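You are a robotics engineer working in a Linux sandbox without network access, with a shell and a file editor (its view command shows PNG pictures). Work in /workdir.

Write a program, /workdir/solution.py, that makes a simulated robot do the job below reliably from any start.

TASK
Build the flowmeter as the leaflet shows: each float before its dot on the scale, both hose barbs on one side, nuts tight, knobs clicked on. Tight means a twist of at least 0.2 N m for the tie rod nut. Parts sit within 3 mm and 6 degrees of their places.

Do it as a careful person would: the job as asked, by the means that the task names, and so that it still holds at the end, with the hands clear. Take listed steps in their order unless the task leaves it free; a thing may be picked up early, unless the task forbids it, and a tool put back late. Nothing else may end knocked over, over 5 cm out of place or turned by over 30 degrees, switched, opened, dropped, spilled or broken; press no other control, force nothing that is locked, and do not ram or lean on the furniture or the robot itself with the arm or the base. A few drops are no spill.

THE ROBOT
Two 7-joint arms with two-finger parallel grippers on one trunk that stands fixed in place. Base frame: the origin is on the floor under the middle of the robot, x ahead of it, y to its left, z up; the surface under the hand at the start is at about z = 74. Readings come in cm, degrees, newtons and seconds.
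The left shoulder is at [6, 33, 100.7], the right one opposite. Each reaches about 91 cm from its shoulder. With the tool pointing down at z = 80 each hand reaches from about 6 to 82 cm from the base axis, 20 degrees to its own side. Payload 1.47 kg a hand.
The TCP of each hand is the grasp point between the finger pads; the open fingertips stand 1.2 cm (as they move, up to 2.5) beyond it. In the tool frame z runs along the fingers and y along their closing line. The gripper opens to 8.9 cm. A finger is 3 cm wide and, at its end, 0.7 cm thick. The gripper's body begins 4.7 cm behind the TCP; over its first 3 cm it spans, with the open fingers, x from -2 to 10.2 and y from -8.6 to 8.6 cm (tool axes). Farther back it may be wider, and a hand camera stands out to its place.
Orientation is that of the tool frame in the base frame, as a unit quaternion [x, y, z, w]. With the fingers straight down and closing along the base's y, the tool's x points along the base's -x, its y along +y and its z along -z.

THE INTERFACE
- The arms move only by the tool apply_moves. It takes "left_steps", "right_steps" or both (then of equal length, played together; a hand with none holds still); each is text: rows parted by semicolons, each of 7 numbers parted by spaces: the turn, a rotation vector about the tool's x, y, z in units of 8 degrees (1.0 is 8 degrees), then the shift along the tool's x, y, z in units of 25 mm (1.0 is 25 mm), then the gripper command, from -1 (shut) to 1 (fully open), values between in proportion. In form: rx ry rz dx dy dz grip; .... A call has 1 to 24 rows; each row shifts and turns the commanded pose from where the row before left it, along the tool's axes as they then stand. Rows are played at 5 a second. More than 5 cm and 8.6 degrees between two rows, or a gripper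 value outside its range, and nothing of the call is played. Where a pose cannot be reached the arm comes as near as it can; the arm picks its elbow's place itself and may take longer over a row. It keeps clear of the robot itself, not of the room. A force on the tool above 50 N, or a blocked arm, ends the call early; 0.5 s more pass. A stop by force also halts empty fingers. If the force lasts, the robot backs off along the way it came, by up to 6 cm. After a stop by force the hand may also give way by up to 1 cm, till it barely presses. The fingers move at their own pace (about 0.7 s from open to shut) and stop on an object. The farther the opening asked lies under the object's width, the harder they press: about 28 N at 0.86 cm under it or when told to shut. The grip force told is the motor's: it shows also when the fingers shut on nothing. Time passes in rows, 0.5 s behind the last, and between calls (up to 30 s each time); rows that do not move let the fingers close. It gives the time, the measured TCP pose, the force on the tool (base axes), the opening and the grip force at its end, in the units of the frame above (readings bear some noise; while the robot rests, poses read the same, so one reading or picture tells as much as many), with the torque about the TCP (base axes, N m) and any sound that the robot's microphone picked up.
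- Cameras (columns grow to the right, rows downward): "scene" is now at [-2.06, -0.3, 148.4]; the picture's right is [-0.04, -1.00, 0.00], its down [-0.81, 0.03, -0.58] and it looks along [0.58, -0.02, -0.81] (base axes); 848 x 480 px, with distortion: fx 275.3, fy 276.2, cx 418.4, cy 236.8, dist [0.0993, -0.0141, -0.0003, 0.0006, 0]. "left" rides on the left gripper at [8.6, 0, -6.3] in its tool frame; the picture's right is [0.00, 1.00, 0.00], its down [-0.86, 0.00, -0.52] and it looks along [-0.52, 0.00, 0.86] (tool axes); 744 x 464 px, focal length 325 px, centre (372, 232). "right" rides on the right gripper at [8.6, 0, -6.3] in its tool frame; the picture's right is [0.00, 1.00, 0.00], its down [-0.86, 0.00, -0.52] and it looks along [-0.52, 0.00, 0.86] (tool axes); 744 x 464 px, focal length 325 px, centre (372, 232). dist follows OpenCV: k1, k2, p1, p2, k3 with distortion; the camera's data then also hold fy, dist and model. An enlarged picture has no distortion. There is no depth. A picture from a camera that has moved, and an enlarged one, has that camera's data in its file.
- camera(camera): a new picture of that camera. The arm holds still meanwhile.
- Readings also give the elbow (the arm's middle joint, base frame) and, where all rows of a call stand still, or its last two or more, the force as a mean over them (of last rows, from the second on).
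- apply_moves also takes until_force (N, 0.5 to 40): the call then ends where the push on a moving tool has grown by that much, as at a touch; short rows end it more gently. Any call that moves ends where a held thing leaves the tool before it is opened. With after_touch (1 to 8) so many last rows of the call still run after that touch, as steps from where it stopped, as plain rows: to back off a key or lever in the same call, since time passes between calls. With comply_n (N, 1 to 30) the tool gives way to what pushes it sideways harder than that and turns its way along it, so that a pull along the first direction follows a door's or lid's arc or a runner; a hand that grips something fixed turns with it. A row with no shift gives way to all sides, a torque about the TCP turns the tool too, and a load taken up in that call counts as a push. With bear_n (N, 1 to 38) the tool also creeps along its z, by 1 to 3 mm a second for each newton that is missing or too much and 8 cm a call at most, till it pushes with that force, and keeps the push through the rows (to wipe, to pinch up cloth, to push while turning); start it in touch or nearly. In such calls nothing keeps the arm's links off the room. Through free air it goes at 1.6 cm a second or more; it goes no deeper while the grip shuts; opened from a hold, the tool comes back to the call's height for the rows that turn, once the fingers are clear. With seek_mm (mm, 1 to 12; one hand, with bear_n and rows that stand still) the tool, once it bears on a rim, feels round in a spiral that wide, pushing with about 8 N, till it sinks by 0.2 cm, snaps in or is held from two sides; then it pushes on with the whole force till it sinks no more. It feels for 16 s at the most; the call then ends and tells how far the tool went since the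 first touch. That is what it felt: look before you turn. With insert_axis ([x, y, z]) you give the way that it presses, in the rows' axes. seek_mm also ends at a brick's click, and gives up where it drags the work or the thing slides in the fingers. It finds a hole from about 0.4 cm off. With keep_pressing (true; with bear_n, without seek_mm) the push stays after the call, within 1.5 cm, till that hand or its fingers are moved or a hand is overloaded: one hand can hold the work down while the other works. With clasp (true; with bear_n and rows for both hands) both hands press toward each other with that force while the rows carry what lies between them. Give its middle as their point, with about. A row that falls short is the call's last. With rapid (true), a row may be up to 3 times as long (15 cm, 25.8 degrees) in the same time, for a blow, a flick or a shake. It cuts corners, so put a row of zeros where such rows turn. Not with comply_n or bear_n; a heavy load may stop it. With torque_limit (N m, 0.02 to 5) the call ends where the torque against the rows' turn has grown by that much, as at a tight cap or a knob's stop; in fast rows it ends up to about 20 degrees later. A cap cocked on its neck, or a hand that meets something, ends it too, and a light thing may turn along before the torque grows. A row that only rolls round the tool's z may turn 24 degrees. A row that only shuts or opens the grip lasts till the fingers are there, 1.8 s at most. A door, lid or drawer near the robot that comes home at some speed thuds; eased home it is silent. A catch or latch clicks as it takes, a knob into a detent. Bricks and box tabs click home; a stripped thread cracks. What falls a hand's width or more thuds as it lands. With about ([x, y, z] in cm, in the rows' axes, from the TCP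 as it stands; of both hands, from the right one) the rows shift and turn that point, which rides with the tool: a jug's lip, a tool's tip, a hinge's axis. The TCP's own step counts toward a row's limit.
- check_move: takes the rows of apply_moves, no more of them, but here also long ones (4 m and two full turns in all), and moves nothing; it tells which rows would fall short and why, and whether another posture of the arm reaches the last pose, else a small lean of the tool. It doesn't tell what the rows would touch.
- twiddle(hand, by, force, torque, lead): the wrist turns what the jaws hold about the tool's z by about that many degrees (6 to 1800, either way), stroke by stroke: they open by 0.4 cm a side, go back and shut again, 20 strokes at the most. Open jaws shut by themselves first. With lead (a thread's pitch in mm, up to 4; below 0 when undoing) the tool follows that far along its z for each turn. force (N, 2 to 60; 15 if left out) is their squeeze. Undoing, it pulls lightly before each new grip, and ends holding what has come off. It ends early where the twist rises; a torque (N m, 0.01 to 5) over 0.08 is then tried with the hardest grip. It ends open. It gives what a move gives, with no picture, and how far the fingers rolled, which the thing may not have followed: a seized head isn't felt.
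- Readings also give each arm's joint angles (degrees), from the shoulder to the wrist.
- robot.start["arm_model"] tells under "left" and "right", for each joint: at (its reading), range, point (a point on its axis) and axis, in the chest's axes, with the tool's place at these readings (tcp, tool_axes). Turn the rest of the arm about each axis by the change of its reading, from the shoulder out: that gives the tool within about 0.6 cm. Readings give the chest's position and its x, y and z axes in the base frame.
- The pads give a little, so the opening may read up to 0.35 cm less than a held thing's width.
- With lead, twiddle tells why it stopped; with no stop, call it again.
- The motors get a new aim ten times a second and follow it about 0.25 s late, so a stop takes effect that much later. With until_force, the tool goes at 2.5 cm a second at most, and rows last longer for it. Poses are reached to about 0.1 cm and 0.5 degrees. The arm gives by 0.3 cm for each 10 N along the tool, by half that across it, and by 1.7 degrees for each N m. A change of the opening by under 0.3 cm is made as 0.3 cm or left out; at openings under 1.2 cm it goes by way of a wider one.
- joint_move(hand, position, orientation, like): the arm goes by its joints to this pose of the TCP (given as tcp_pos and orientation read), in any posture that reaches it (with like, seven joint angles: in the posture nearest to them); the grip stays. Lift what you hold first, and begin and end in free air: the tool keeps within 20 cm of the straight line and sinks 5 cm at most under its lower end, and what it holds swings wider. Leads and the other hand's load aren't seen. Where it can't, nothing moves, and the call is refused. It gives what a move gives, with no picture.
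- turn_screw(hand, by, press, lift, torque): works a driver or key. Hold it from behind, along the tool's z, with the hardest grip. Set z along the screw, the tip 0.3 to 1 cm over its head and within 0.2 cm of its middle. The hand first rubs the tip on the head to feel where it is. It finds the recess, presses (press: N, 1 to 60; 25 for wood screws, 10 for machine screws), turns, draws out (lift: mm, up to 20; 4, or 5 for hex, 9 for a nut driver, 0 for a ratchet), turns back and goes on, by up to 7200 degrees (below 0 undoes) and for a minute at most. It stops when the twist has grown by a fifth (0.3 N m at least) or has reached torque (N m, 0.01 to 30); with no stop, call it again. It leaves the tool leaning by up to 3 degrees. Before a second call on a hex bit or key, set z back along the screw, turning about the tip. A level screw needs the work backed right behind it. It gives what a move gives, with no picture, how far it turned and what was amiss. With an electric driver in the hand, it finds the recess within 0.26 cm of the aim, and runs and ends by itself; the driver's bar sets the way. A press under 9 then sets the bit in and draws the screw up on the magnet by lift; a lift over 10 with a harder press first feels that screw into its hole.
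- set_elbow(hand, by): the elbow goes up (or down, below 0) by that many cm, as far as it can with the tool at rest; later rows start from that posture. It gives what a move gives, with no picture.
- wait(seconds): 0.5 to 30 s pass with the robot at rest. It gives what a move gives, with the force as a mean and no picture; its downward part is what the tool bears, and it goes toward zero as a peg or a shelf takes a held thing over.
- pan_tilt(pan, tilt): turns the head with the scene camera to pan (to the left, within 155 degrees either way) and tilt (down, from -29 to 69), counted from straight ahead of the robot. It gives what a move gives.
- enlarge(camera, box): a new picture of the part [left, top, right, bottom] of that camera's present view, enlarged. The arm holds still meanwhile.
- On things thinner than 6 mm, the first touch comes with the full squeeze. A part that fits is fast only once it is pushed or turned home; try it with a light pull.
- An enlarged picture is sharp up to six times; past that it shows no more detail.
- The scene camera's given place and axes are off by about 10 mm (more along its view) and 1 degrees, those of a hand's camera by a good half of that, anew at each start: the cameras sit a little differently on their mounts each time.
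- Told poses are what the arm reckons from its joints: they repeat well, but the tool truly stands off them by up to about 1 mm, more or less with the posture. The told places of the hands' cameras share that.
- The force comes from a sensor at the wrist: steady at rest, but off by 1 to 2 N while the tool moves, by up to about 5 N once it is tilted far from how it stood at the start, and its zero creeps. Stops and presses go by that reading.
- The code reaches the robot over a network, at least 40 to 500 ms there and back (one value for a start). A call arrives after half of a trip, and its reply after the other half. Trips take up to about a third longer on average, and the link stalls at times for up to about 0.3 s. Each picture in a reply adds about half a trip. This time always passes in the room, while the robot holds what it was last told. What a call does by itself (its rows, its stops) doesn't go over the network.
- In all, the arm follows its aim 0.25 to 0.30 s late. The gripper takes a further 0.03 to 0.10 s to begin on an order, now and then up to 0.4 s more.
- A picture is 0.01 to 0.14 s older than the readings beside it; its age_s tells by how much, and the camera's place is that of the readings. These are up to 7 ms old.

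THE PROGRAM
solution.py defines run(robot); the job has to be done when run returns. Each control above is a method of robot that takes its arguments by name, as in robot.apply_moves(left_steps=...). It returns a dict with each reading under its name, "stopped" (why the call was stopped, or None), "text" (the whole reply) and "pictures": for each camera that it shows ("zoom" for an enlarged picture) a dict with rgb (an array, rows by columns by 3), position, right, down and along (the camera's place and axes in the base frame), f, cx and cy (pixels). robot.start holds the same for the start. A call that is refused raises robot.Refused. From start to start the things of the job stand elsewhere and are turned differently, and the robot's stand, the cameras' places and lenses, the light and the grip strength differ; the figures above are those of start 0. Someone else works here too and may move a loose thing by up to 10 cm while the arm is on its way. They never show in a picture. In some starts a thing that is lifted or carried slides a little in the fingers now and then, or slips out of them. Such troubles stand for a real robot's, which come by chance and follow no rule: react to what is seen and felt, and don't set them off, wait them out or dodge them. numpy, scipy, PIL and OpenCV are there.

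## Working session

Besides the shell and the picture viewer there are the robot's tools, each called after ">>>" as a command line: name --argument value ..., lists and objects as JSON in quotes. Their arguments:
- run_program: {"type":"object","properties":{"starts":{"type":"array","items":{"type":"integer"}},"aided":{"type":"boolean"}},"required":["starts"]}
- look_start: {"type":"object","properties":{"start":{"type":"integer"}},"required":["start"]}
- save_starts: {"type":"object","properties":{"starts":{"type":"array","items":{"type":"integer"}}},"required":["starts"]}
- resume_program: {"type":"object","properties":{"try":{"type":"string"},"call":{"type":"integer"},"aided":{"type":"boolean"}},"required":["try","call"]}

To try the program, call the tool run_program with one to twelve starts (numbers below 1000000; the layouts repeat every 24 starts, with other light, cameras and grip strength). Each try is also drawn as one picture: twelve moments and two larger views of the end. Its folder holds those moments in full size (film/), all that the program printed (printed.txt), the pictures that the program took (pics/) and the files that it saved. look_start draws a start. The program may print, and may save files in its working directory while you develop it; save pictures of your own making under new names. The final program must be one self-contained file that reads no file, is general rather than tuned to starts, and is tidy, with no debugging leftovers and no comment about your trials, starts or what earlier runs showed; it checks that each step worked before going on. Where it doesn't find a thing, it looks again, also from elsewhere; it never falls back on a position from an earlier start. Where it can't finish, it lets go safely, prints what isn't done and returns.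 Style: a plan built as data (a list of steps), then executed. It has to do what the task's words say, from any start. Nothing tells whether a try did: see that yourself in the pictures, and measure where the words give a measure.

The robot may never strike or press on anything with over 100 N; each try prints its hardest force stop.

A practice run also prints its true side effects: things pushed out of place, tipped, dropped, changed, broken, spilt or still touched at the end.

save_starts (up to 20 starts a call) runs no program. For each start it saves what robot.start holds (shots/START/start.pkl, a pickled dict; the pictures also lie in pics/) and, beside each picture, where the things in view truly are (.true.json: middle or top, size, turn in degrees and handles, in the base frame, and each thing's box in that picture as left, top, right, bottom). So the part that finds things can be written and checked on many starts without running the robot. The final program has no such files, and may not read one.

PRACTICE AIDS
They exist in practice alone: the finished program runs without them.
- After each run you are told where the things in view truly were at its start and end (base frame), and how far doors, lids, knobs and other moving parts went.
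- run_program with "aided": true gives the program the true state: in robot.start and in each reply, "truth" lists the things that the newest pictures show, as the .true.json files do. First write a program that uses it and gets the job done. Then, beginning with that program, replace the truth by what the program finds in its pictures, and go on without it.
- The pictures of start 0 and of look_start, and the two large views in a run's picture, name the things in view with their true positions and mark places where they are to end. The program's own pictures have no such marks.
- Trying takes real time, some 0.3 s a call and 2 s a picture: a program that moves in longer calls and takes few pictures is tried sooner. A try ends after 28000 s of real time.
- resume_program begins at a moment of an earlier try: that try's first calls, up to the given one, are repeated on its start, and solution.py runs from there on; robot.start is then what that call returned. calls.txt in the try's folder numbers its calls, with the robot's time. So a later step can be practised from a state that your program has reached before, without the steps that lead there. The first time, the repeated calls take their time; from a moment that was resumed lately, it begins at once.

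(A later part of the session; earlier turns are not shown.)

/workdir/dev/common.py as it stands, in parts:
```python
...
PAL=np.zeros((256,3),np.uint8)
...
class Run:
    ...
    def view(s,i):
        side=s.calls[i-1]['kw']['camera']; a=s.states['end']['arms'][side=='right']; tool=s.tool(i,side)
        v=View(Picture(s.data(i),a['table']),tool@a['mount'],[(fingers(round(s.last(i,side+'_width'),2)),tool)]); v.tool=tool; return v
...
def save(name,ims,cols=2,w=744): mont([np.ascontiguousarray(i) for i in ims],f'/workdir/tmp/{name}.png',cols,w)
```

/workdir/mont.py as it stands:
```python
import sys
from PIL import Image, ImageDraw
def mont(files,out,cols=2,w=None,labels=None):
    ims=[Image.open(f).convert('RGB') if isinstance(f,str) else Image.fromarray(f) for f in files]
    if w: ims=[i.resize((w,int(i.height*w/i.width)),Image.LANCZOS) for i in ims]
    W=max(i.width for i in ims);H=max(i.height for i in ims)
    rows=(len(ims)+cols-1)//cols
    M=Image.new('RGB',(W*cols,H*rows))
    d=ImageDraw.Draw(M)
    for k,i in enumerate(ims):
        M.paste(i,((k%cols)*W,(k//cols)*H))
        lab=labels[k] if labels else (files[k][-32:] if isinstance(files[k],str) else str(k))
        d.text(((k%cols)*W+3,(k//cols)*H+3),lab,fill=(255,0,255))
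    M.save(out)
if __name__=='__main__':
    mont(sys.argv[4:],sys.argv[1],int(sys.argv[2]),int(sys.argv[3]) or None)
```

```bash
cd /workdir; sed -e 's/the commanded pose now lies.*got//' runs/013_start3/printed.txt | cut -c1-170 | sed -n '8,400p' | grep -v "refit base\|examine\|grip " | tail -150
```

```text
   [220 458s]   felt True [-0.27  0.    1.53] [-0.07 -0.22  3.31] [ 8. -5.  0.]
   [221 460s]   wrench [-0.07 -0.19  3.45] [ 8. -7.  0.]
   [225 465s] insert from [0.11 0.03 2.27] [-0.31  0.39 -0.58]
   [226 467s]   felt True [ 0.2  -0.01  1.71] [0.61 0.31 1.18] [-4.  2.  1.]
   [227 469s]   wrench [0.56 0.3  1.09] [-6.  5.  1.]
   [231 474s] insert from [-0.1   0.18  2.26] [ 0.06  0.26 -0.22]
   [232 477s]   felt True [-0.09  0.19  1.52] [-0.06  0.64  0.02] [ 0. -2.  1.]
   [233 478s]   wrench [ 0.04  0.55 -0.18] [-2.  0.  0.]
   [235 484s]   felt True [-0.03  0.2  -0.09] [0.54 0.54 0.02] [0. 4. 0.]
   [238 487s] verify flow tube sup 0.93/289 [-0.04  0.05  0.04] rot [-0.1 -0.6 -0. ]
== float 1  call 238  t 487
   [240 493s] plan left blue float cost 0.9 lean 0/0 pick [36.03 12.26 77.3 ] hdg -75/-105 hold [0.   0.   3.31] to [53.7   5.61 90.  ]
   [247 506s] hold blue float sup 0.93/213 [-0.16  0.    0.07] rot [0.1 0.4 0. ]
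   [247 506s] mouth flow tube sup 0.87/285 [ 0.   -0.01  0.  ] rot [ 0. -0. -0.]
   [252 517s] insert from [0.03 0.02 0.96] [ 0.04  0.05 -0.2 ]
   [253 520s]   felt False [-0.01 -0.03  0.  ] [-0.14  0.45 -0.2 ] [-8.  1.  0.]
   [256 524s] verify blue float sup 0.00/0 [0. 0. 0.] rot [-0.  0. -0.]
   [256 524s] NOT VERIFIED
== float 2  call 256  t 524
   [262 543s] plan right red float cost 0.7 lean 0/0 pick [25.34 17.9  77.31] hdg 60/15 hold [0.   0.   3.31] to [53.71  1.93 89.89]
   [269 556s] hold red float sup 0.82/304 [-0.07 -0.    0.06] rot [-0.1  1.  -0. ]
   [269 556s] mouth flow tube sup 0.88/265 [0.04 0.05 0.  ] rot [-0.  0.  0.]
   [273 567s] insert from [-0.02  0.06  1.06] [-0.13  0.6  -0.39]
   [274 570s]   felt False [0.   0.02 0.02] [ 0.13 -0.1  -0.01] [ 1.  2. -1.]
   [277 573s] verify red float sup 0.00/0 [ 0. -0.  0.] rot [-0. -0. -0.]
   [277 573s] NOT VERIFIED
== float 3  call 277  t 573
   [279 579s] plan right gold float cost 0.7 lean 0/0 pick [31.05 10.35 77.32] hdg 90/60 hold [0.   0.   3.31] to [53.66 -1.97 89.82]
   [287 593s] hold gold float sup 0.87/304 [-0.06 -0.    0.08] rot [-0.   0.5  0. ]
   [287 593s] mouth flow tube sup 0.87/266 [-0.15  0.04  0.  ] rot [0. 0. 0.]
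   [290 602s] insert from [-0.02 -0.05  1.07] [-0.11  0.64 -0.07]
   [291 604s]   felt False [-0.02 -0.09  0.01] [ 0.31 -0.14 -0.23] [2. 6. 0.]
   [294 608s] verify gold float sup 0.00/0 [-0.  0.  0.] rot [-0. -0. -0.]
   [294 608s] NOT VERIFIED
== float stop 1  call 294  t 608
   [296 614s] plan right float stop cost 1.5 lean 0/0 pick [30.85 14.55 77.47] hdg 90/60 hold [0.   0.   3.42] to [53.68  5.64 89.84]
   [303 626s] hold float stop sup 0.92/329 [0.02 0.   0.02] rot [-0.1  0.6  0. ]
   [303 626s] mouth flow tube sup 0.89/263 [ 0.02 -0.03  0.  ] rot [ 0.  0. -0.]
   [307 636s] insert from [0.03 0.02 1.1 ] [-0.36  1.05 -0.31]
   [308 640s]   felt True [0.06 0.1  0.05] [ 0.46 -0.55  0.41] [9. 9. 0.]
   [311 643s] verify float stop sup 0.84/216 [-0.06 -0.06  0.06] rot [ 0.  -0.1 -0. ]
== float stop 2  call 311  t 643
   [313 648s] plan right float stop cost 1.5 lean 0/0 pick [40.84  2.95 77.43] hdg 60/75 hold [0.   0.   3.42] to [53.76  1.75 89.83]
   [320 659s] hold float stop sup 0.92/324 [-0.    0.01  0.04] rot [0.  0.3 0. ]
   [320 659s] mouth flow tube sup 0.88/247 [0.01 0.   0.  ] rot [ 0.  0. -0.]
   [324 669s] insert from [0.1  0.01 1.08] [ 0.34  0.74 -0.23]
   [325 672s]   felt True [0.12 0.06 0.12] [-0.54 -0.04  0.33] [ 5. -3.  0.]
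   [328 676s] verify float stop sup 0.92/215 [-0.06  0.04  0.15] rot [-0.1  0.1 -0. ]
== float stop 3  call 328  t 676
   [330 680s] plan right float stop cost 1.4 lean 0/0 pick [44.74  7.54 77.46] hdg 90/75 hold [0.   0.   3.42] to [53.66 -1.98 89.76]
   [338 693s] hold float stop sup 0.91/377 [0.01 0.01 0.02] rot [0.3 0.3 0. ]
   [338 693s] mouth flow tube sup 0.87/252 [-0.15  0.03  0.  ] rot [ 0.  0. -0.]
   [342 703s] insert from [-0.01 -0.03  1.05] [-0.08  0.6  -0.3 ]
   [343 707s]   felt True [0.03 0.01 0.08] [ 0.18 -0.2   0.7 ] [2. 5. 1.]
   [346 710s] verify float stop sup 0.90/216 [0.09 0.03 0.13] rot [-0.1  0.7 -0. ]
== tube guard  call 346  t 710
   [348 715s] refit stand sup 0.85/1022 [-0.02 -0.08 -0.04] rot [-0.   0.1  0. ]
   [349 715s] inspect tube guard sup 0.85/678 [ 0.01 -0.02  0.  ] rot [-0.2 -0.  -0.1]
   [349 715s] plan right tube guard cost 3.1 lean 0/0 pick [ 50.08 -19.9   86.12] hdg 96/90 hold [-1.9   0.   11.56] to [50.98  3.75 87.74]
   [356 729s] hold tube guard sup 0.81/677 [ 0.13 -0.01 -0.23] rot [-0.1 -0.1 -0.1]
   [359 738s] insert from [ 0.   -0.03  1.74] [ 0.07  0.23 -0.84]
   [360 743s]   felt False [ 0.05 -0.06 -0.23] [-0.57 -0.43  1.64] [ 4. -2. -1.]
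   [363 747s] verify tube guard sup 0.87/220 [-0.    0.02 -0.11] rot [0.3 0.  0.3]
== scale plate  call 363  t 747
   [365 752s] refit stand sup 0.97/617 [-0.02 -0.06 -0.06] rot [ 0.   0.  -0.1]
   [366 752s] inspect scale plate sup 0.98/218 [-0.03  0.    0.  ] rot [-0.   0.2 -0. ]
   [366 752s] plan right scale plate cost 3.0 lean 0/0 pick [ 55.97 -23.09  86.05] hdg 96/90 hold [ 1.9   0.   11.56] to [56.37 -0.13 87.76]
   [373 765s] hold scale plate sup 0.87/138 [-0.09 -0.    0.16] rot [ 0.  -0.2 -0.1]
   [379 777s] insert from [-0.03  0.04  1.72] [-0.18  0.49 -0.91]
   [380 782s]   felt True [0.03 0.08 0.03] [-0.12  0.41  1.51] [-2. -3.  0.]
   [383 785s] verify scale plate sup 0.96/98 [ 0.01 -0.   -0.01] rot [0.1 0.6 0.3]
== valve block  call 383  t 785
   [385 792s] refit valve block sup 0.92/443 [ 0.2  -0.1  -0.08] rot [ 0.  -0.  -0.4]
   [385 792s] plan right valve block cost 1.1 lean 0/0 pick [36.23 -5.04 76.7 ] hdg 2/90 hold [0.   0.   2.78] to [53.74  1.87 90.13]
   [392 805s] hold valve block sup 0.92/846 [ 0.05 -0.02  0.04] rot [-0.2  0.1 -0.2]
   [397 816s] insert from [-0.   -0.05  3.57] [ 0.03  0.65 -4.06]
   [398 819s]   felt True [-0.03 -0.07  3.01] [-0.83 -0.05  0.56] [-3. -3.  6.]
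   [399 820s]   wrench [-0.63  0.04  0.38] [-5. -1.  1.]
   [404 827s] insert from [-0.07 -0.2   3.64] [-0.06  0.73 -4.02]
   [405 831s]   felt True [-0.08 -0.17  2.19] [-1.24  0.27  1.32] [-8. -1. -9.]
   [406 832s]   wrench [-1.3   0.28  1.29] [-8. -2. -9.]
   [408 839s]   felt True [-0.1  -0.16  0.07] [-0.04  0.47  1.72] [-17.   2.  -3.]
   [411 842s] verify valve block sup 0.93/457 [ 0.06 -0.07  0.1 ] rot [0.8 0.2 0.3]
== nut 1  call 411  t 842
   [413 847s] plan right nut cost 1.5 lean 0/0 pick [ 39.92 -19.68  76.72] hdg 75/105 hold [0.   0.   2.82] to [53.79  9.82 93.14]
   [420 859s] hold nut sup 0.97/335 [ 0.2   0.01 -0.1 ] rot [ 0.3 -0.1 -0. ]
   [425 871s] insert from [0.03 0.02 0.49] [-0.01  0.97 -0.23]
   [426 874s]   felt False [ 0.1   0.01 -0.16] [1.01 0.03 2.63] [4. 1. 0.]
   [426 874s] nut hold [-0.25  0.01  2.88]
   [427 937s] twiddle None ['fingers rolled: 1130.0', 'strokes: 7'] [-0.01  0.28 -0.67]
   [428 997s] twiddle None ['fingers rolled: 900.0', 'strokes: 6'] [ 0.03  0.33 -0.82]
   [429 1022s] twiddle the twist at the wrist rose to the torque asked for ['fingers rolled: 133.0', 'strokes: 3', 'stopped: the twist at the wrist rose to the torque ask
   [432 1025s] verify nut sup 0.75/241 [ 0.03 -0.01  0.1 ] rot [ 0.2  2.5 -0. ]
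== nut 2  call 432  t 1025
nut 2: what seemed a nut is a gold float
   [438 1040s] plan right nut cost 1.1 lean 0/0 pick [ 32.79 -12.75  76.81] hdg 15/0 hold [0.   0.   2.82] to [53.82 -6.27 93.25]
   [446 1054s] hold nut sup 0.93/408 [ 0.19  0.01 -0.19] rot [0.3 0.2 0. ]
   [451 1066s] insert from [ 0.01 -0.03  0.45] [-0.02  0.92 -0.3 ]
   [452 1068s]   felt False [ 0.03 -0.02 -0.08] [0.32 0.38 2.8 ] [0. 1. 0.]
   [452 1068s] nut hold [-0.19  0.01  3.02]
   [453 1129s] twiddle None ['fingers rolled: 540.0', 'strokes: 9'] [ 0.15  0.05 -0.36]
   [454 1188s] twiddle None ['fingers rolled: 880.0', 'strokes: 6'] [ 0.14  0.09 -0.56]
   [455 1255s] twiddle the twist at the wrist rose to the torque asked for ['fingers rolled: 753.0', 'strokes: 7', 'stopped: the twist at the wrist rose to the torque ask
   [458 1258s] verify nut sup 0.83/238 [ 0.06 -0.02 -0.05] rot [-0.   1.6  0. ]
== knob 1  call 458  t 1258
   [460 1263s] plan right knob cost 1.0 lean 0/0 pick [ 53.83 -33.28  76.7 ] hdg -15/75 hold [0.   0.   2.72] to [53.58  5.6  93.23]
   [467 1276s] hold knob sup 0.96/297 [ 0.3   0.   -0.24] rot [ 0.1  0.3 -0. ]
   [471 1286s] insert from [-0.02  0.03  0.98] [-0.25  1.01 -0.2 ]
   [472 1289s]   felt True [ 0.02 -0.    0.4 ] [-0.15 -0.51  0.2 ] [4. 0. 0.]
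   [473 1290s]   wrench [-0.17 -0.29  0.03] [4. 1. 0.]
   [475 1293s] insert from [-0.06 -0.12  0.99] [-0.5   0.91  0.04]
   [476 1296s]   felt True [-0.03 -0.15  0.29] [ 0.   -0.11  0.06] [-5.  4.  1.]
   [477 1297s]   wrench [0.2  0.08 0.02] [-2.  0.  1.]
   [479 1300s]   felt True [-0.04 -0.14  0.29] [-0.4  -0.41  0.06] [-1.  1.  1.]
   [480 1302s]   wrench [ 0.24 -0.04 -0.1 ] [1. 1. 1.]
   [482 1305s]   felt True [ 0.03 -0.11  0.35] [ 0.   -0.11  0.26] [1. 2. 1.]
   [483 1306s]   wrench [ 0.24 -0.22  0.14] [1. 0. 1.]
   [485 1309s] insert from [0.09 0.17 0.99] [-0.17  0.73 -0.05]
   [486 1312s]   felt True [0.09 0.19 0.38] [-0.33 -0.03  0.75] [-3. -5.  1.]
   [487 1313s]   wrench [-0.22  0.05  0.3 ] [-3. -4.  1.]
   [492 1320s] insert from [0.07 0.04 0.98] [-0.38  1.06 -0.08]
   [493 1322s]   felt True [0.19 0.05 0.39] [ 0.28 -0.26  0.28] [5. 1. 1.]
   [494 1324s]   wrench [ 0.1  -0.43  0.02] [3. 2. 1.]
   [496 1326s] insert from [-0.17  0.05  1.  ] [-0.33  0.91 -0.26]
   [497 1329s]   felt True [-0.18 -0.06  0.32] [-0.07 -0.51  0.76] [0. 5. 0.]
   [498 1331s]   wrench [ 0.19 -0.32  0.54] [-2.  4.  1.]
   [500 1334s]   felt True [-0.18 -0.06  0.32] [-0.07 -0.41  0.26] [1. 2. 1.]
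   [501 1335s]   wrench [ 0.06 -0.22  0.3 ] [2. 2. 1.]
   [503 1338s]   felt True [-0.18 -0.13  0.22] [-0.27 -0.61  0.36] [0. 4. 1.]
   [508 1350s]   robot: stopped in row 24 (right hand): the force on the tool changed by as much as was asked; "]
   [508 1350s] press True ['heard: snap', "stopped in row 24 (right hand): the force on the tool changed by as much as was asked; "] [ 0.1   0.02 -0.37] [-1.1  0.5  1.7]
   [511 1354s] verify knob sup 0.86/219 [ 0.07 -0.06 -0.15] rot [0.4 1.5 0. ]
== knob 2  call 511  t 1354
   [513 1358s] plan right knob cost 1.1 lean 0/0 pick [ 39.13 -25.14  76.7 ] hdg 45/75 hold [0.   0.   2.72] to [53.7   1.77 93.17]
   [521 1372s] hold knob sup 0.96/295 [ 0.27  0.01 -0.24] rot [-0.   0.1  0. ]
   [526 1384s] insert from [-0.01  0.01  0.9 ] [-0.23  0.93 -0.16]
   [527 1386s]   felt True [0.03 0.06 0.23] [-0.07 -0.63  0.76] [ 9. -4.  1.]
   [533 1400s] press False [] [ 0.67 -0.26 -0.73] [-1.9 -9.  28.5]
   [536 1404s] verify knob sup 0.30/227 [ 0.01 -0.01  0.56] rot [0.1 0.4 0. ]
   [536 1404s] NOT VERIFIED
== knob 3  call 536  t 1404
   [538 1408s] plan right knob cost 1.3 lean 0/0 pick [ 25.84 -11.43  76.73] hdg 90/75 hold [0.   0.   2.77] to [53.68 -2.   93.35]
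   [548 1424s] hold knob sup 0.97/360 [ 0.25  0.02 -0.22] rot [0.4 0.2 0. ]
   [554 1438s] insert from [ 0.07 -0.03  0.96] [-0.23  1.03 -0.08]
   [555 1441s]   felt True [-0.   -0.04  0.21] [-0.07 -0.63 -0.02] [3. 3. 1.]
   [560 1453s]   robot: stopped in row 24 (right hand): the force on the tool changed by as much as was asked; "]
   [560 1453s] press True ['heard: snap', "stopped in row 24 (right hand): the force on the tool changed by as much as was asked; "] [ 0.07  0.01 -0.5 ] [-1.4 -0.4  1.8]
   [563 1456s] verify knob sup 0.58/221 [ 0.01 -0.01 -0.22] rot [1.  0.1 0. ]
== stand back  call 563  t 1456
END t 1462 cpu 128 calls 564
```

View /workdir/runs/013_start3/film.png

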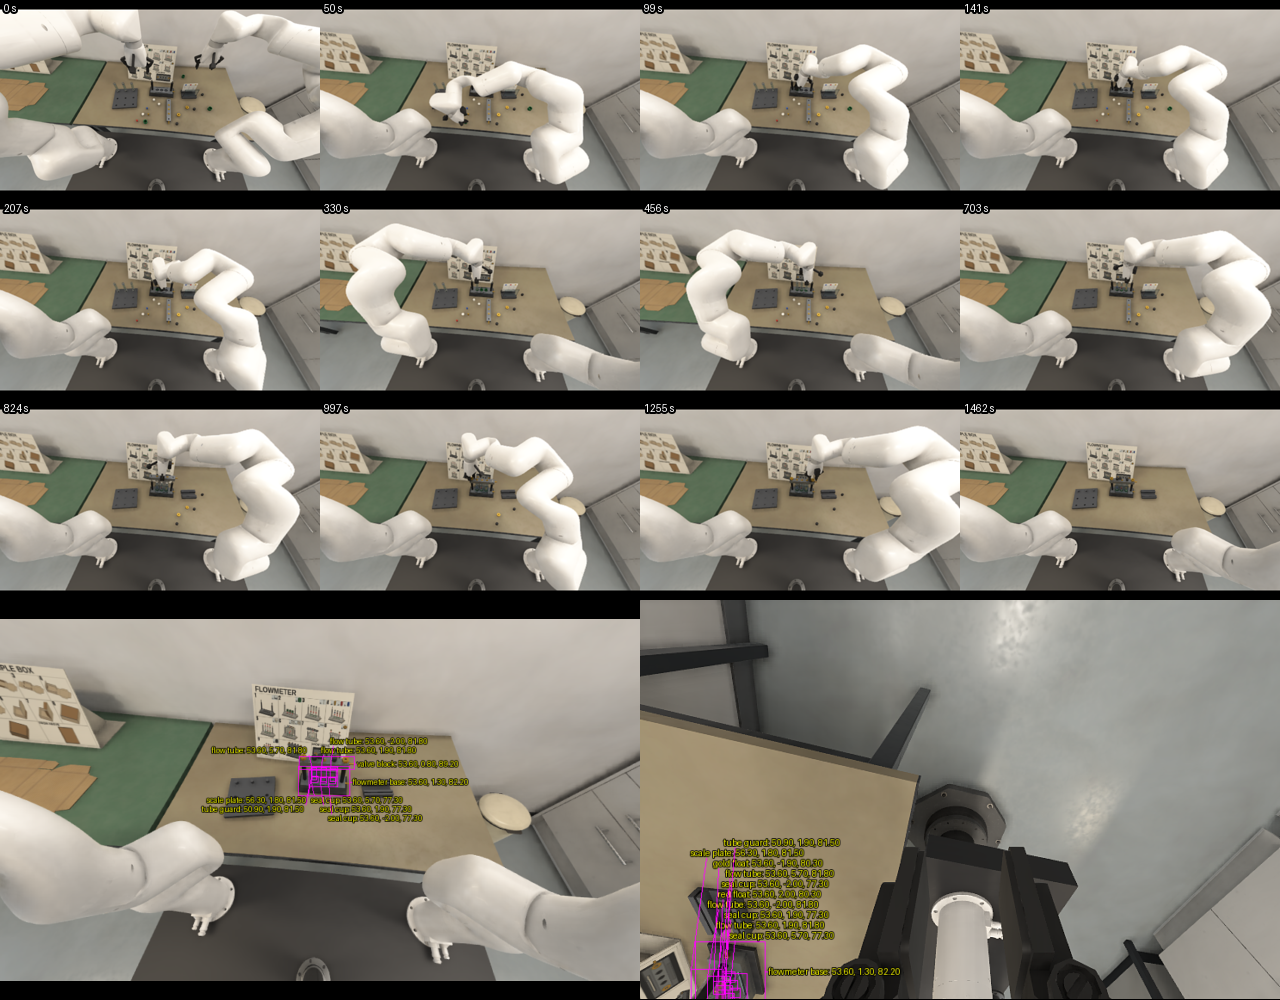

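```bash
cd /workdir; sed -e 's/the commanded pose now lies.*got//' runs/013_start3/printed.txt | cut -c1-150 | grep -v "examine\|grip \|wrench" | head -110 | tail -102
```

```text
   [16 50s] plan right seal cup cost 5.4 lean 23/23 pick [25.12 11.34 78.12] hdg 105/-75 hold [1.89 0.   3.74] to [53.53  5.93 80.73]
   [26 72s] hold seal cup sup 0.91/525 [-0.23  0.    0.14] rot [-0.   0.5  0. ]
   [26 72s] refit base sup 0.98/1338 [-0.05  0.07  0.1 ] rot [-0.  -0.3 -0.3]
   [30 81s] insert from [0.02 0.03 1.45] [ 0.09  0.17 -0.89]
   [31 83s]   felt True [ 0.06 -0.    1.03] [ 0.31 -0.47 -0.11] [1. 2. 0.]
   [35 89s] insert from [-0.01  0.13  1.46] [ 0.72  0.17 -0.73]
   [36 92s]   felt True [0.02 0.12 1.08] [-0.42  0.03  0.23] [-3. -7. -2.]
   [40 97s] insert from [ 0.06 -0.1   1.43] [ 0.4   0.27 -0.89]
   [41 99s]   felt True [ 0.09 -0.12  0.9 ] [-0.2  -0.27  0.29] [ 2. -2.  0.]
   [46 106s] insert from [-0.13  0.    1.48] [ 0.22  0.16 -1.  ]
   [47 108s]   felt True [-0.11  0.    1.09] [0.08 0.04 0.6 ] [-1.  2.  1.]
   [53 116s] insert from [0.07 0.04 1.38] [ 0.02  0.18 -1.23]
   [54 118s]   felt True [0.07 0.03 1.05] [ 0.68 -0.38  0.93] [4. 9. 4.]
   [57 122s] insert from [-0.16  0.13  1.43] [ 0.23  0.2  -0.85]
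   [58 125s]   felt True [-0.13  0.13  1.08] [-0.03  0.5   0.45] [-9. -1.  1.]
   [62 130s] insert from [ 0.2  -0.16  1.47] [ 0.23  0.13 -1.05]
   [63 133s]   felt True [ 0.21 -0.1   0.94] [-0.03 -0.13  0.35] [-3.  0.  0.]
   [66 137s] insert from [-0.15 -0.23  1.47] [ 0.29  0.17 -0.65]
   [67 141s]   felt False [-0.13 -0.22  0.08] [-0.09 -0.07 -0.15] [-3. -1. -1.]
   [70 144s] verify seal cup sup 0.98/292 [-0.03  0.1  -0.09] rot [-0.3 -0.  -0. ]
== seal cup 2  call 70  t 144
   [72 152s] plan right seal cup cost 2.5 lean 7/8 pick [ 40.36 -36.79  77.89] hdg -120/-60 hold [-0.59  0.    3.91] to [53.74  1.85 80.6 ]
seal cup 2: the fingers did not close on the seal cup
seal cup 2: the seal cup is not where it was
   [84 177s] plan right seal cup cost 2.9 lean 7/8 pick [ 73.97 -17.95  77.87] hdg -0/-60 hold [-0.59  0.    3.91] to [53.74  1.85 80.6 ]
   [94 194s] hold seal cup sup 0.92/692 [-0.2  -0.    0.24] rot [-0.  1. -0.]
   [94 194s] refit base sup 0.94/1793 [ 0.08 -0.03 -0.12] rot [0.3 0.  0. ]
   [98 204s] insert from [ 0.01 -0.03  1.26] [ 0.21  0.57 -0.65]
   [99 207s]   felt False [ 0.02 -0.02  0.19] [-0.31 -0.87  2.05] [6. 0. 2.]
   [102 210s] verify seal cup sup 0.97/302 [ 0.05 -0.01  0.03] rot [-0.   0.1 -0. ]
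== seal cup 3  call 102  t 210
   [112 240s] plan right seal cup cost 5.1 lean 23/23 pick [ 44.74 -30.55  78.12] hdg -90/105 hold [1.89 0.   3.74] to [53.74 -2.27 80.73]
   [120 260s] hold seal cup sup 0.93/521 [-0.11  0.02  0.12] rot [0.1 0.2 0. ]
   [120 260s] refit base sup 0.96/1476 [ 0.06 -0.08  0.06] rot [-0.1  0.5 -0.1]
   [124 270s] insert from [-0.01  0.02  1.29] [ 0.14  0.56 -0.41]
   [125 273s]   felt False [ 0.02  0.05 -0.01] [-0.44 -0.06  0.01] [ 3. -7.  3.]
   [128 276s] verify seal cup sup 0.98/293 [ 0.03 -0.06 -0.01] rot [-0.1  0.2  0. ]
== flow tube 1  call 128  t 276
   [133 293s] refit rack sup 0.92/662 [ 0.22 -0.2   0.05] rot [-0.2  0.  -0.1]
   [134 293s] inspect flow tube sup 0.90/503 [0.02 0.01 0.07] rot [-0.2  0.   0. ]
   [134 293s] plan left flow tube cost 0.8 lean 0/0 pick [51.96 25.94 85.97] hdg -6/-90 hold [ 0.    0.   10.37] to [53.67  5.58 87.03]
   [144 313s] hold flow tube sup 0.96/540 [ 0.02 -0.09  0.05] rot [-0.6 -0.4  0. ]
   [144 313s] refit base sup 0.94/1596 [-0.13  0.11  0.11] rot [ 0.1 -0.   0. ]
   [144 313s] mouth seal cup sup 0.98/214 [0.01 0.05 0.  ] rot [ 0. -0.  0.]
   [147 321s] insert from [0.01 0.05 2.26] [-0.34 -0.13 -0.23]
   [148 327s]   felt True [-0.03  0.01 -0.05] [0.14 0.03 1.13] [3. 5. 0.]
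   [151 330s] verify flow tube sup 0.58/306 [-0.    0.03 -0.17] rot [-0.1  0.3 -0. ]
== flow tube 2  call 151  t 330
   [153 336s] refit rack sup 0.88/628 [-0.13 -0.01  0.  ] rot [-0.   0.2 -0. ]
   [154 336s] inspect flow tube sup 0.88/505 [0.03 0.   0.1 ] rot [-0.2  0.1  0. ]
   [154 336s] plan left flow tube cost 0.8 lean 1/0 pick [49.87 38.84 86.01] hdg -36/-90 hold [ 0.    0.   10.37] to [53.77  1.91 87.13]
   [164 355s] hold flow tube sup 0.93/549 [-0.03 -0.07  0.09] rot [-0.5 -1.3 -0. ]
   [164 355s] refit base sup 0.93/1605 [-0.03 -0.15 -0.09] rot [-0.2  0.2 -0. ]
   [164 355s] mouth seal cup sup 0.98/226 [0.05 0.02 0.  ] rot [-0.  0.  0.]
   [167 364s] insert from [-0.01  0.02  2.24] [-0.12  0.04 -0.62]
   [168 369s]   felt True [-0.01 -0.05  0.2 ] [0.12 0.16 1.02] [-4. -1. -1.]
   [171 372s] verify flow tube sup 0.92/331 [-0.02  0.03  0.09] rot [-0.1  0.  -0. ]
== flow tube 3  call 171  t 372
   [173 377s] refit rack sup 0.91/481 [-0.    0.04  0.03] rot [ 0.1  0.  -0. ]
   [174 377s] inspect flow tube sup 0.88/507 [ 0.02 -0.02  0.05] rot [-0.1  0.   0. ]
   [174 377s] plan left flow tube cost 0.7 lean 0/0 pick [50.89 32.44 85.98] hdg -36/-90 hold [ 0.    0.   10.37] to [53.67 -1.92 87.  ]
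   [182 393s] hold flow tube sup 0.82/537 [ 0.3  -0.   -0.07] rot [ 0.  -1.7  0. ]
   [182 393s] refit base sup 0.91/1450 [0.08 0.05 0.1 ] rot [ 0.1 -0.1 -0.1]
   [182 393s] mouth seal cup sup 0.80/46 [-0.01 -0.05  0.  ] rot [0. 0. 0.]
   [186 403s] insert from [ 0.   -0.04  2.26] [-0.32  0.5  -0.65]
   [187 406s]   felt True [ 0.03 -0.07  1.65] [ 0.02 -0.2   1.65] [5. 0. 0.]
   [190 411s]   felt True [-0.04 -0.1   1.64] [ 0.22 -0.1   1.35] [-4. -4.  1.]
   [193 415s]   felt True [-0.03 -0.1   1.6 ] [-0.08 -0.1   2.05] [-1. -2.  0.]
   [196 420s]   felt True [-0.03 -0.07  1.55] [0.32 0.2  2.65] [-6.  6.  0.]
   [201 426s] insert from [0.03 0.09 2.23] [-0.45  0.3  -0.74]
   [202 429s]   felt True [0.11 0.03 1.68] [-0.05  0.4   1.44] [-3.  0.  1.]
   [206 434s] insert from [ 0.01 -0.19  2.25] [ 0.17  0.65 -0.97]
   [207 437s]   felt True [ 0.06 -0.25  1.66] [-0.07 -0.25  1.77] [8. 5. 0.]
   [210 441s] insert from [-0.14 -0.03  2.3 ] [ 0.27  0.32 -0.81]
   [211 444s]   felt True [-0.16 -0.05  1.65] [-0.57  0.48  1.61] [-5. -9.  1.]
   [214 449s]   felt True [-0.14 -0.05  1.58] [-0.27  0.18  2.41] [ 1. -8.  0.]
   [217 454s]   felt True [-0.24  0.    1.53] [-0.07 -0.22  3.61] [-4. -8.  1.]
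   [220 458s]   felt True [-0.27  0.    1.53] [-0.07 -0.22  3.31] [ 8. -5.  0.]
   [225 465s] insert from [0.11 0.03 2.27] [-0.31  0.39 -0.58]
   [226 467s]   felt True [ 0.2  -0.01  1.71] [0.61 0.31 1.18] [-4.  2.  1.]
   [231 474s] insert from [-0.1   0.18  2.26] [ 0.06  0.26 -0.22]
   [232 477s]   felt True [-0.09  0.19  1.52] [-0.06  0.64  0.02] [ 0. -2.  1.]
   [235 484s]   felt True [-0.03  0.2  -0.09] [0.54 0.54 0.02] [0. 4. 0.]
   [238 487s] verify flow tube sup 0.93/289 [-0.04  0.05  0.04] rot [-0.1 -0.6 -0. ]
== float 1  call 238  t 487
   [240 493s] plan left blue float cost 0.9 lean 0/0 pick [36.03 12.26 77.3 ] hdg -75/-105 hold [0.   0.   3.31] to [53.7   5.61 90.  ]
   [247 506s] hold blue float sup 0.93/213 [-0.16  0.    0.07] rot [0.1 0.4 0. ]
   [247 506s] refit base sup 0.88/1590 [-0.06 -0.01 -0.09] rot [-0.1 -0.2  0.1]
   [247 506s] mouth flow tube sup 0.87/285 [ 0.   -0.01  0.  ] rot [ 0. -0. -0.]
   [252 517s] insert from [0.03 0.02 0.96] [ 0.04  0.05 -0.2 ]
   [253 520s]   felt False [-0.01 -0.03  0.  ] [-0.14  0.45 -0.2 ] [-8.  1.  0.]
   [256 524s] verify blue float sup 0.00/0 [0. 0. 0.] rot [-0.  0. -0.]
   [256 524s] NOT VERIFIED
== float 2  call 256  t 524
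   [262 543s] plan right red float cost 0.7 lean 0/0 pick [25.34 17.9  77.31] hdg 60/15 hold [0.   0.   3.31] to [53.71  1.93 89.89]
   [269 556s] hold red float sup 0.82/304 [-0.07 -0.    0.06] rot [-0.1  1.  -0. ]
   [269 556s] refit base sup 0.81/2439 [ 0.16 -0.03 -0.08] rot [ 0.1 -0.2 -0. ]
   [269 556s] mouth flow tube sup 0.88/265 [0.04 0.05 0.  ] rot [-0.  0.  0.]
   [273 567s] insert from [-0.02  0.06  1.06] [-0.13  0.6  -0.39]
   [274 570s]   felt False [0.   0.02 0.02] [ 0.13 -0.1  -0.01] [ 1.  2. -1.]
   [277 573s] verify red float sup 0.00/0 [ 0. -0.  0.] rot [-0. -0. -0.]
   [277 573s] NOT VERIFIED
```

```bash
cd /workdir; sed -e 's/the commanded pose now lies.*got//' runs/013_start6/printed.txt | cut -c1-150 | grep -v "wrench" | head -72; echo; sed -e 's/the commanded pose now lies.*got//' runs/013_start1/printed.txt | cut -c1-120 | grep  "==\|hold \|felt\|verify\|: " | grep -v "plan\|twiddle" | head -100
```

```text
== look round  call 0  t 0
   locate leaflet 0.27/424/0.33 0.67/389/0.41 0.44/331/0.18 1
   locate rack 0.38/556/0.83 0.43/792/0.86 0.61/782/0.84 0.43/616/0.85 0.43/792/0.86 0.61/781/0.84 0.43/614/0.89 0.38/556/0.83 0.21/644/0.85 0.18/923/
   locate base 0.78/1289/0.79 2.0
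   locate stand 0.75/671/0.74 1.0
   locate valve block 0.31/100/0.07 0.30/122/0.14 0.11/53/0.26 0.0
   locate valve block 0.19/162/0.04 0.10/80/0.31 0.07/100/0.28 0.0
   locate valve block 0.19/162/0.04 0.10/78/0.30 0.07/100/0.28 0.0
   locate valve block 0.87/353/0.19 -2.0
== seal cup 1  call 23  t 57
   [25 66s] examine seal cup sup 0.97/271 [ 54.21 -41.87  73.99] rot [0. 0. 0.]
   [25 66s] plan right seal cup cost 5.3 lean 23/23 pick [ 53.94 -41.71  78.17] hdg -30/98 hold [1.89 0.   3.74] to [ 52.37 -13.41  80.73]
   [29 72s] grip seal cup 1.85 27.5 [-0.4  0.1  2.6]
   [34 81s] hold seal cup sup 0.88/565 [-0.38  0.02  0.12] rot [0.4 0.4 0. ]
   [34 81s] refit base sup 0.98/1497 [-0.22 -0.25  0.03] rot [-0.   0.3  0.1]
   [40 90s] insert from [-0.02  0.04  1.35] [ 0.1  -0.46 -0.2 ]
   [41 92s]   felt True [-0.01  0.07  1.05] [0.1  0.26 0.2 ] [ 2.  4. -1.]
   [44 95s] insert from [ 0.01 -0.16  1.45] [ 0.08 -0.42 -0.17]
   [45 97s]   felt True [-0.01 -0.17  1.1 ] [-0.08  0.02  0.47] [-4. -1.  1.]
   [51 102s] insert from [0.05 0.13 1.38] [ 0.03 -0.45 -0.02]
   [52 106s]   felt False [ 0.01  0.18 -0.01] [-0.03  0.35  0.22] [ 2. -1.  1.]
   [55 109s] verify seal cup sup 0.97/296 [ 0.04 -0.03 -0.07] rot [-0.2  0.1 -0. ]
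== seal cup 2  call 55  t 109
   [57 114s] examine seal cup sup 0.97/302 [ 47.65 -40.65  73.98] rot [0. 0. 0.]
   [57 114s] plan right seal cup cost 2.2 lean 7/7 pick [ 47.63 -40.58  77.93] hdg 105/143 hold [-0.59  0.    3.91] to [51.09 -9.63 80.53]
   [61 122s] grip seal cup 1.85 28.2 [0.4 0.3 1.9]
   [65 128s] hold seal cup sup 0.94/720 [-0.1  -0.02  0.03] rot [-0.4 -0.6 -0. ]
   [65 128s] refit base sup 0.96/1678 [ 0.01 -0.09  0.01] rot [ 0.   0.2 -0.1]
   [71 137s] insert from [ 0.07 -0.07  1.33] [-0.18  0.31 -0.13]
   [72 139s]   felt True [ 0.01 -0.01  0.89] [-0.02  0.29  0.33] [0. 2. 0.]
   [75 142s] insert from [ 0.13 -0.03  1.42] [-0.11  0.25 -0.17]
   [76 144s]   felt True [ 0.11 -0.03  0.98] [-0.49 -0.05  0.27] [ 0.  2. -1.]
   [82 150s] insert from [-0.16  0.06  1.49] [-0.04  0.28 -0.27]
   [83 153s]   felt False [-0.1   0.1  -0.03] [-0.16  0.12  0.07] [-2. -2. -1.]
   [86 156s] verify seal cup sup 0.98/298 [-0.01 -0.06 -0.11] rot [ 0.2 -0.  -0. ]
== seal cup 3  call 86  t 156
   [89 165s] examine seal cup sup 0.97/275 [ 28.37 -36.63  73.96] rot [0. 0. 0.]
   [89 165s] plan right seal cup cost 5.4 lean 23/22 pick [ 28.22 -36.63  78.14] hdg -0/-37 hold [1.74 0.   3.8 ] to [49.62 -6.02 80.73]
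   [93 171s] grip seal cup 1.85 27.5 [-0.1 -0.6  2.7]
   [97 177s] hold seal cup sup 0.95/550 [-0.29  0.    0.12] rot [-0.1 -0.9  0. ]
   [97 177s] refit base sup 0.93/1917 [ 0.22  0.15 -0.02] rot [ 0.  -0.7 -0. ]
   [101 184s] insert from [0.02 0.01 1.51] [-0.42  0.67 -0.12]
   [102 186s]   felt True [ 0.07 -0.01  1.02] [ 0.52 -0.37  0.12] [-1.  1.  0.]
   [105 190s]   felt True [ 0.08 -0.04  0.99] [ 0.42 -0.47  0.22] [-3. -3.  0.]
   [108 193s] insert from [-0.12  0.06  1.46] [-0.05 -1.04 -0.95]
   [109 195s]   felt True [-0.11  0.07  1.09] [-0.05  1.14  1.15] [ 1. -1. -1.]
   [112 198s]   felt True [-0.12  0.07  1.09] [0.05 0.74 0.75] [ 2.  1. -1.]
   [118 204s] insert from [ 0.15 -0.12  1.4 ] [-0.45  0.62 -0.14]
   [119 207s]   felt False [ 0.11 -0.07  0.04] [-0.15 -0.32 -0.06] [ 4. -4. -3.]
   [122 210s] verify seal cup sup 0.98/296 [ 0.06  0.03 -0.07] rot [-0.1  0.1 -0. ]
== flow tube 1  call 122  t 210
   [124 215s] refit rack sup 0.89/715 [-0.02  0.05  0.07] rot [-0.4  0.2  0.3]
   [125 215s] inspect flow tube sup 0.90/505 [-0.01 -0.02  0.05] rot [-0.3  0.   0. ]
   [125 215s] plan right flow tube cost 0.8 lean 1/0 pick [45.3   9.51 85.93] hdg -0/-67 hold [ 0.    0.   10.37] to [ 52.52 -13.06  86.97]
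   [130 223s] grip flow tube 2.01 27.7 [0.  0.1 0.1]
   [134 230s] hold flow tube sup 0.70/540 [0.35 0.   0.11] rot [-0. -3.  0.]
   [134 230s] refit base sup 0.95/1363 [ 0.04 -0.16  0.07] rot [-0.3 -0.2  0. ]
   [134 230s] mouth seal cup sup 0.83/22 [-0.    0.04  0.  ] rot [-0.  0.  0.]
   [138 237s] insert from [-0.02 -0.    2.25] [ 0.02  0.05 -0.59]
   [139 239s]   felt True [0.05 0.05 1.83] [-0.12 -0.05  1.39] [-1.  0.  0.]
   [144 244s] insert from [-0.01  0.11  2.35] [ 0.01  0.05 -0.62]
   [145 246s]   felt True [-0.1   0.18  1.84] [-0.41 -0.05  0.52] [5. 2. 1.]
   [151 252s] insert from [-0.04 -0.14  2.33] [ 0.03  0.12 -0.63]
   [152 254s]   felt True [-0.   -0.18  1.86] [-0.23 -0.22  1.53] [-1. -1.  1.]
   [158 260s] insert from [-0.17 -0.03  2.32] [-0.01  0.04 -0.64]
   [159 262s]   felt True [-0.12 -0.04  1.78] [-0.39 -0.14  2.54] [-5.  1.  0.]
   [163 266s] insert from [0.21 0.   2.25] [ 0.01 -0.04 -0.56]
   [164 268s]   felt True [0.25 0.04 1.9 ] [-0.21 -0.06  1.06] [-1. -2.  0.]
   [167 272s] insert from [-0.17  0.09  2.24] [ 0.   -0.09 -0.59]
   [168 274s]   felt True [-0.22  0.13  1.75] [-0.2   0.19  2.09] [-5.  0.  0.]
   [172 278s] insert from [ 0.21 -0.1   2.26] [ 0.03 -0.04 -0.56]
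   [173 280s]   felt True [ 0.29 -0.13  1.9 ] [-0.13 -0.06  1.26] [-2. -6.  0.]

== look round  call 0  t 0
== seal cup 1  call 13  t 30
   [28 58s] hold seal cup sup 0.93/527 [-0.13  0.02  0.08] rot [ 0.3  0.5 -0. ]
   [33 69s]   felt False [0.01 0.08 0.03] [0.01 0.08 0.44] [ 0.  2. -1.]
   [36 72s] verify seal cup sup 0.97/295 [ 0.    0.02 -0.04] rot [0.2 0.1 0. ]
== seal cup 2  call 36  t 72
   [48 92s] hold seal cup sup 0.94/677 [ 0.03 -0.    0.06] rot [-0.  -0.1  0. ]
   [55 105s]   felt False [-0.04 -0.02  0.01] [0.29 0.   0.05] [-2.  4.  2.]
   [58 108s] verify seal cup sup 0.94/300 [ 0.03 -0.04 -0.06] rot [ 0.1 -0.   0. ]
== seal cup 3  call 58  t 108
   [73 138s] hold seal cup sup 0.94/481 [-0.08 -0.03  0.02] rot [-1.1  0.9  0. ]
   [78 149s]   felt False [-0.04  0.03 -0.01] [-0.12 -0.22  0.03] [ 3. -1. -2.]
   [81 152s] verify seal cup sup 0.98/288 [ 0.04  0.   -0.07] rot [-0.1  0.2  0. ]
== flow tube 1  call 81  t 152
   [91 170s] hold flow tube sup 0.91/572 [ 0.01  0.05 -0.04] rot [ 0.4 -0.6 -0. ]
   [97 183s]   felt True [-0.02  0.01  0.13] [-0.25  0.02  0.84] [-2.  1.  1.]
   [100 186s] verify flow tube sup 0.89/306 [-0.01 -0.03  0.14] rot [ 0.1 -0.1  0. ]
== flow tube 2  call 100  t 186
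   [114 215s] hold flow tube sup 0.89/550 [-0.01 -0.02  0.05] rot [-0.2 -0.7 -0. ]
   [119 228s]   felt True [-0.02 -0.09 -0.02] [-0.09  0.08  1.06] [1. 3. 1.]
   [122 231s] verify flow tube sup 0.55/263 [-0.  -0.  -0.5] rot [-0.1 -0.2 -0. ]
== flow tube 3  call 122  t 231
   [133 249s] hold flow tube sup 0.87/546 [-0.02  0.04  0.04] rot [ 0.2 -0.1  0. ]
   [140 261s]   felt True [0.03 0.04 1.65] [ 0.1   0.06 -0.25] [-2.  5.  0.]
   [143 268s]   felt True [-0.04  0.04  0.02] [0.2  0.06 1.45] [4. 4. 0.]
   [146 271s] verify flow tube sup 0.86/290 [ 0.01 -0.03  0.05] rot [ 0.1 -0.3 -0. ]
== float 1  call 146  t 271
   [158 289s] hold blue float sup 0.93/210 [-0.04  0.01  0.06] rot [ 0.1  0.5 -0. ]
   [165 301s]   felt False [-0.03  0.05 -0.03] [-0.24  0.13  0.08] [-2. -3.  0.]
   [168 304s] verify blue float sup 0.00/0 [ 0. -0.  0.] rot [-0.  0.  0.]
== float 2  call 168  t 304
   [180 322s] hold red float sup 0.88/261 [-0.03  0.01 -0.02] rot [0.1 0.6 0. ]
   [184 331s]   felt False [0.01 0.01 0.02] [-0.02 -0.14  0.46] [-2. -2.  1.]
   [187 334s] verify red float sup 0.00/0 [0. 0. 0.] rot [ 0. -0.  0.]
== float 3  call 187  t 334
   [199 352s] hold gold float sup 0.92/214 [-0.09  0.01  0.01] rot [ 0.1  1.1 -0. ]
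   [206 364s]   felt False [ 0.04 -0.03  0.02] [ 0.16 -0.43  0.09] [2. 2. 0.]
   [209 367s] verify gold float sup 0.00/0 [-0.  0.  0.] rot [-0.  0. -0.]
== float stop 1  call 209  t 367
   [221 387s] hold float stop sup 0.93/333 [-0.01  0.   -0.05] rot [-0.1  0.5  0. ]
   [226 398s]   felt False [ 0.03 -0.09 -0.05] [-0.27  0.25  3.36] [-6.  1.  0.]
   [229 401s] verify float stop sup 0.87/215 [ 0.08 -0.02  0.02] rot [ 0.1  0.8 -0. ]
== float stop 2  call 229  t 401
   [241 421s] hold float stop sup 0.86/371 [-0.    0.   -0.02] rot [-0.1  0.2 -0. ]
   [245 432s]   felt True [-0.04  0.    0.02] [ 0.   -0.16  0.3 ] [0. 2. 0.]
   [248 435s] verify float stop sup 0.80/215 [-0.04  0.06 -0.01] rot [-0.2 -0.3 -0. ]
== float stop 3  call 248  t 435
   [260 453s] hold float stop sup 0.87/373 [-0.01  0.01 -0.02] rot [0.2 0.1 0. ]
   [266 466s]   felt True [0.09 0.02 0.03] [-0.21 -0.17  0.69] [ 3. -2.  0.]
   [269 469s] verify float stop sup 0.85/217 [-0.05 -0.05  0.05] rot [-0.  -0.1  0. ]
== tube guard  call 269  t 469
   [285 502s] hold tube guard sup 0.86/621 [-0.21 -0.01 -0.08] rot [0.1 0.1 0.1]
   [290 513s]   felt True [0.01 0.1  1.27] [0.25 0.07 0.69] [ 2.  1. -1.]
   [295 522s]   felt False [ 0.11 -0.09 -0.11] [0.04 0.22 1.13] [-4.  3.  1.]
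   [298 525s] verify tube guard sup 0.74/210 [ 0.    0.02 -0.02] rot [ 0.4 -0.  -0.1]
== scale plate  call 298  t 525
   [314 556s] hold scale plate sup 0.96/383 [ 0.57 -0.02 -0.4 ] rot [-0.  -3.4  0.2]
   [319 569s]   felt True [0.03 0.01 0.13] [-0.12  0.03  0.81] [-4. -2.  0.]
   [322 572s] verify scale plate sup 0.97/146 [-0.    0.06 -0.11] rot [-0.1 -0.1  0.1]
== valve block  call 322  t 572
   [334 590s] hold valve block sup 0.92/896 [-0.03  0.01  0.05] rot [ 0.  -0.2  0. ]
   [339 605s]   felt True [-0.01 -0.02  0.16] [ 0.73 -0.54  0.91] [ 0.  0. -5.]
   [342 608s] verify valve block sup 0.94/483 [0.05 0.01 0.12] rot [-0.2 -0.1 -0. ]
== nut 1  call 342  t 608
   [352 624s] hold nut sup 0.95/344 [ 0.2   0.02 -0.17] rot [0.6 0.4 0. ]
   [356 633s]   felt True [ 0.03  0.03 -0.04] [-0.18 -0.03  0.65] [-1.  0. -1.]
   [356 633s] nut hold [-0.15  0.02  2.93]
   [363 838s] verify nut sup 0.94/240 [ 0.05 -0.03 -0.09] rot [0.4 1.6 0. ]
== nut 2  call 363  t 838
nut 2: what seemed a nut is a gold float
nut 2: what seemed a nut is a gold float
nut 2: what seemed a nut is a gold float
```

```bash
cd /workdir/dev; cat > a1.py <<'EOF'
from common import *
ims=[]
for pre,i in (('013_start6',134),('013_start5',113),('013_start3',182)):
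    r=Run(pre)
    ims+=[r.view(i-1).picture.rgb,r.view(i).picture.rgb]
save('m',ims)
EOF
python a1.py
```

```text
(no output)
```

View /workdir/tmp/m.png

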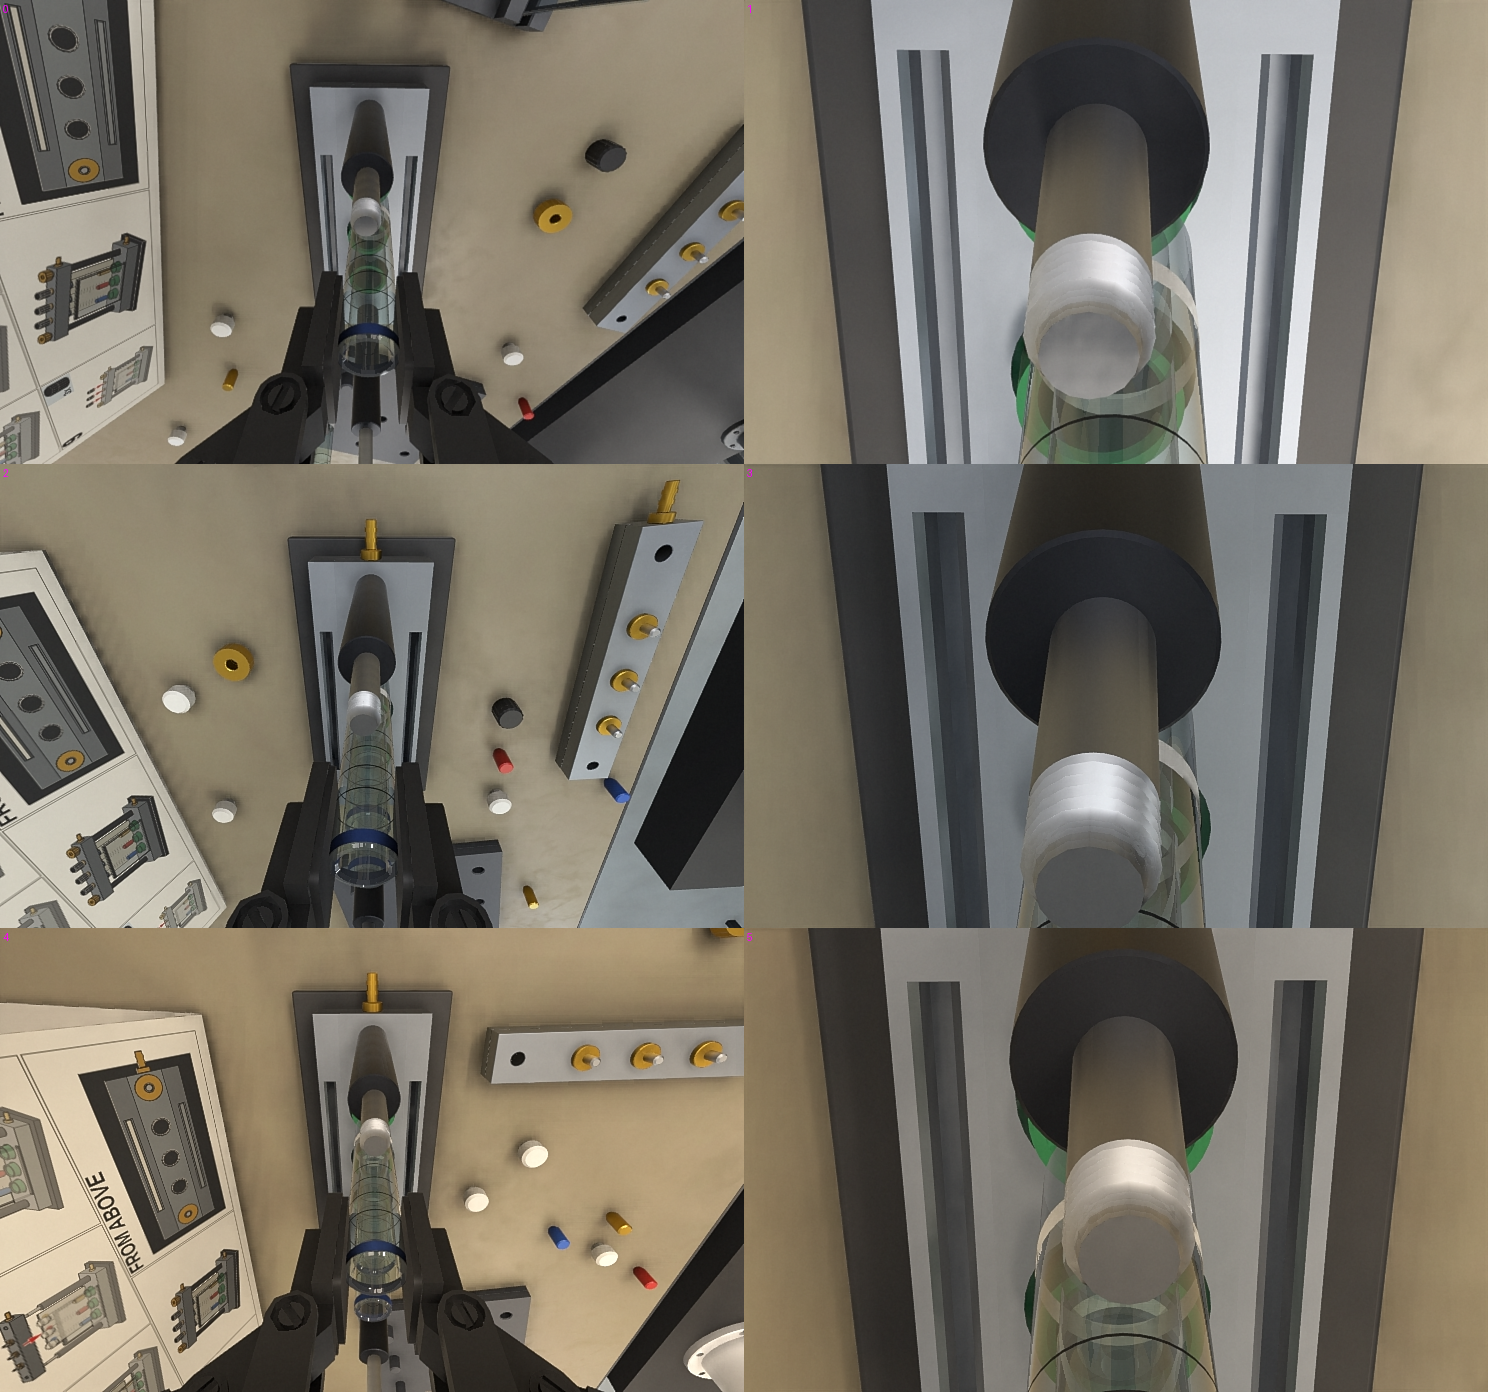

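```bash
cd /workdir/dev; cat > a1.py <<'EOF'
from common import *
r=Run('013_start3'); r1=Run('013_start1')
ims=[r.view(i).picture.rgb for i in (467,521,511,536,420,432)]+[r1.view(368).picture.rgb,PAL[r1.view(368).colours],r.view(513).picture.rgb]
save('m',ims,3,600)
EOF
python a1.py
```

```text
(no output)
```

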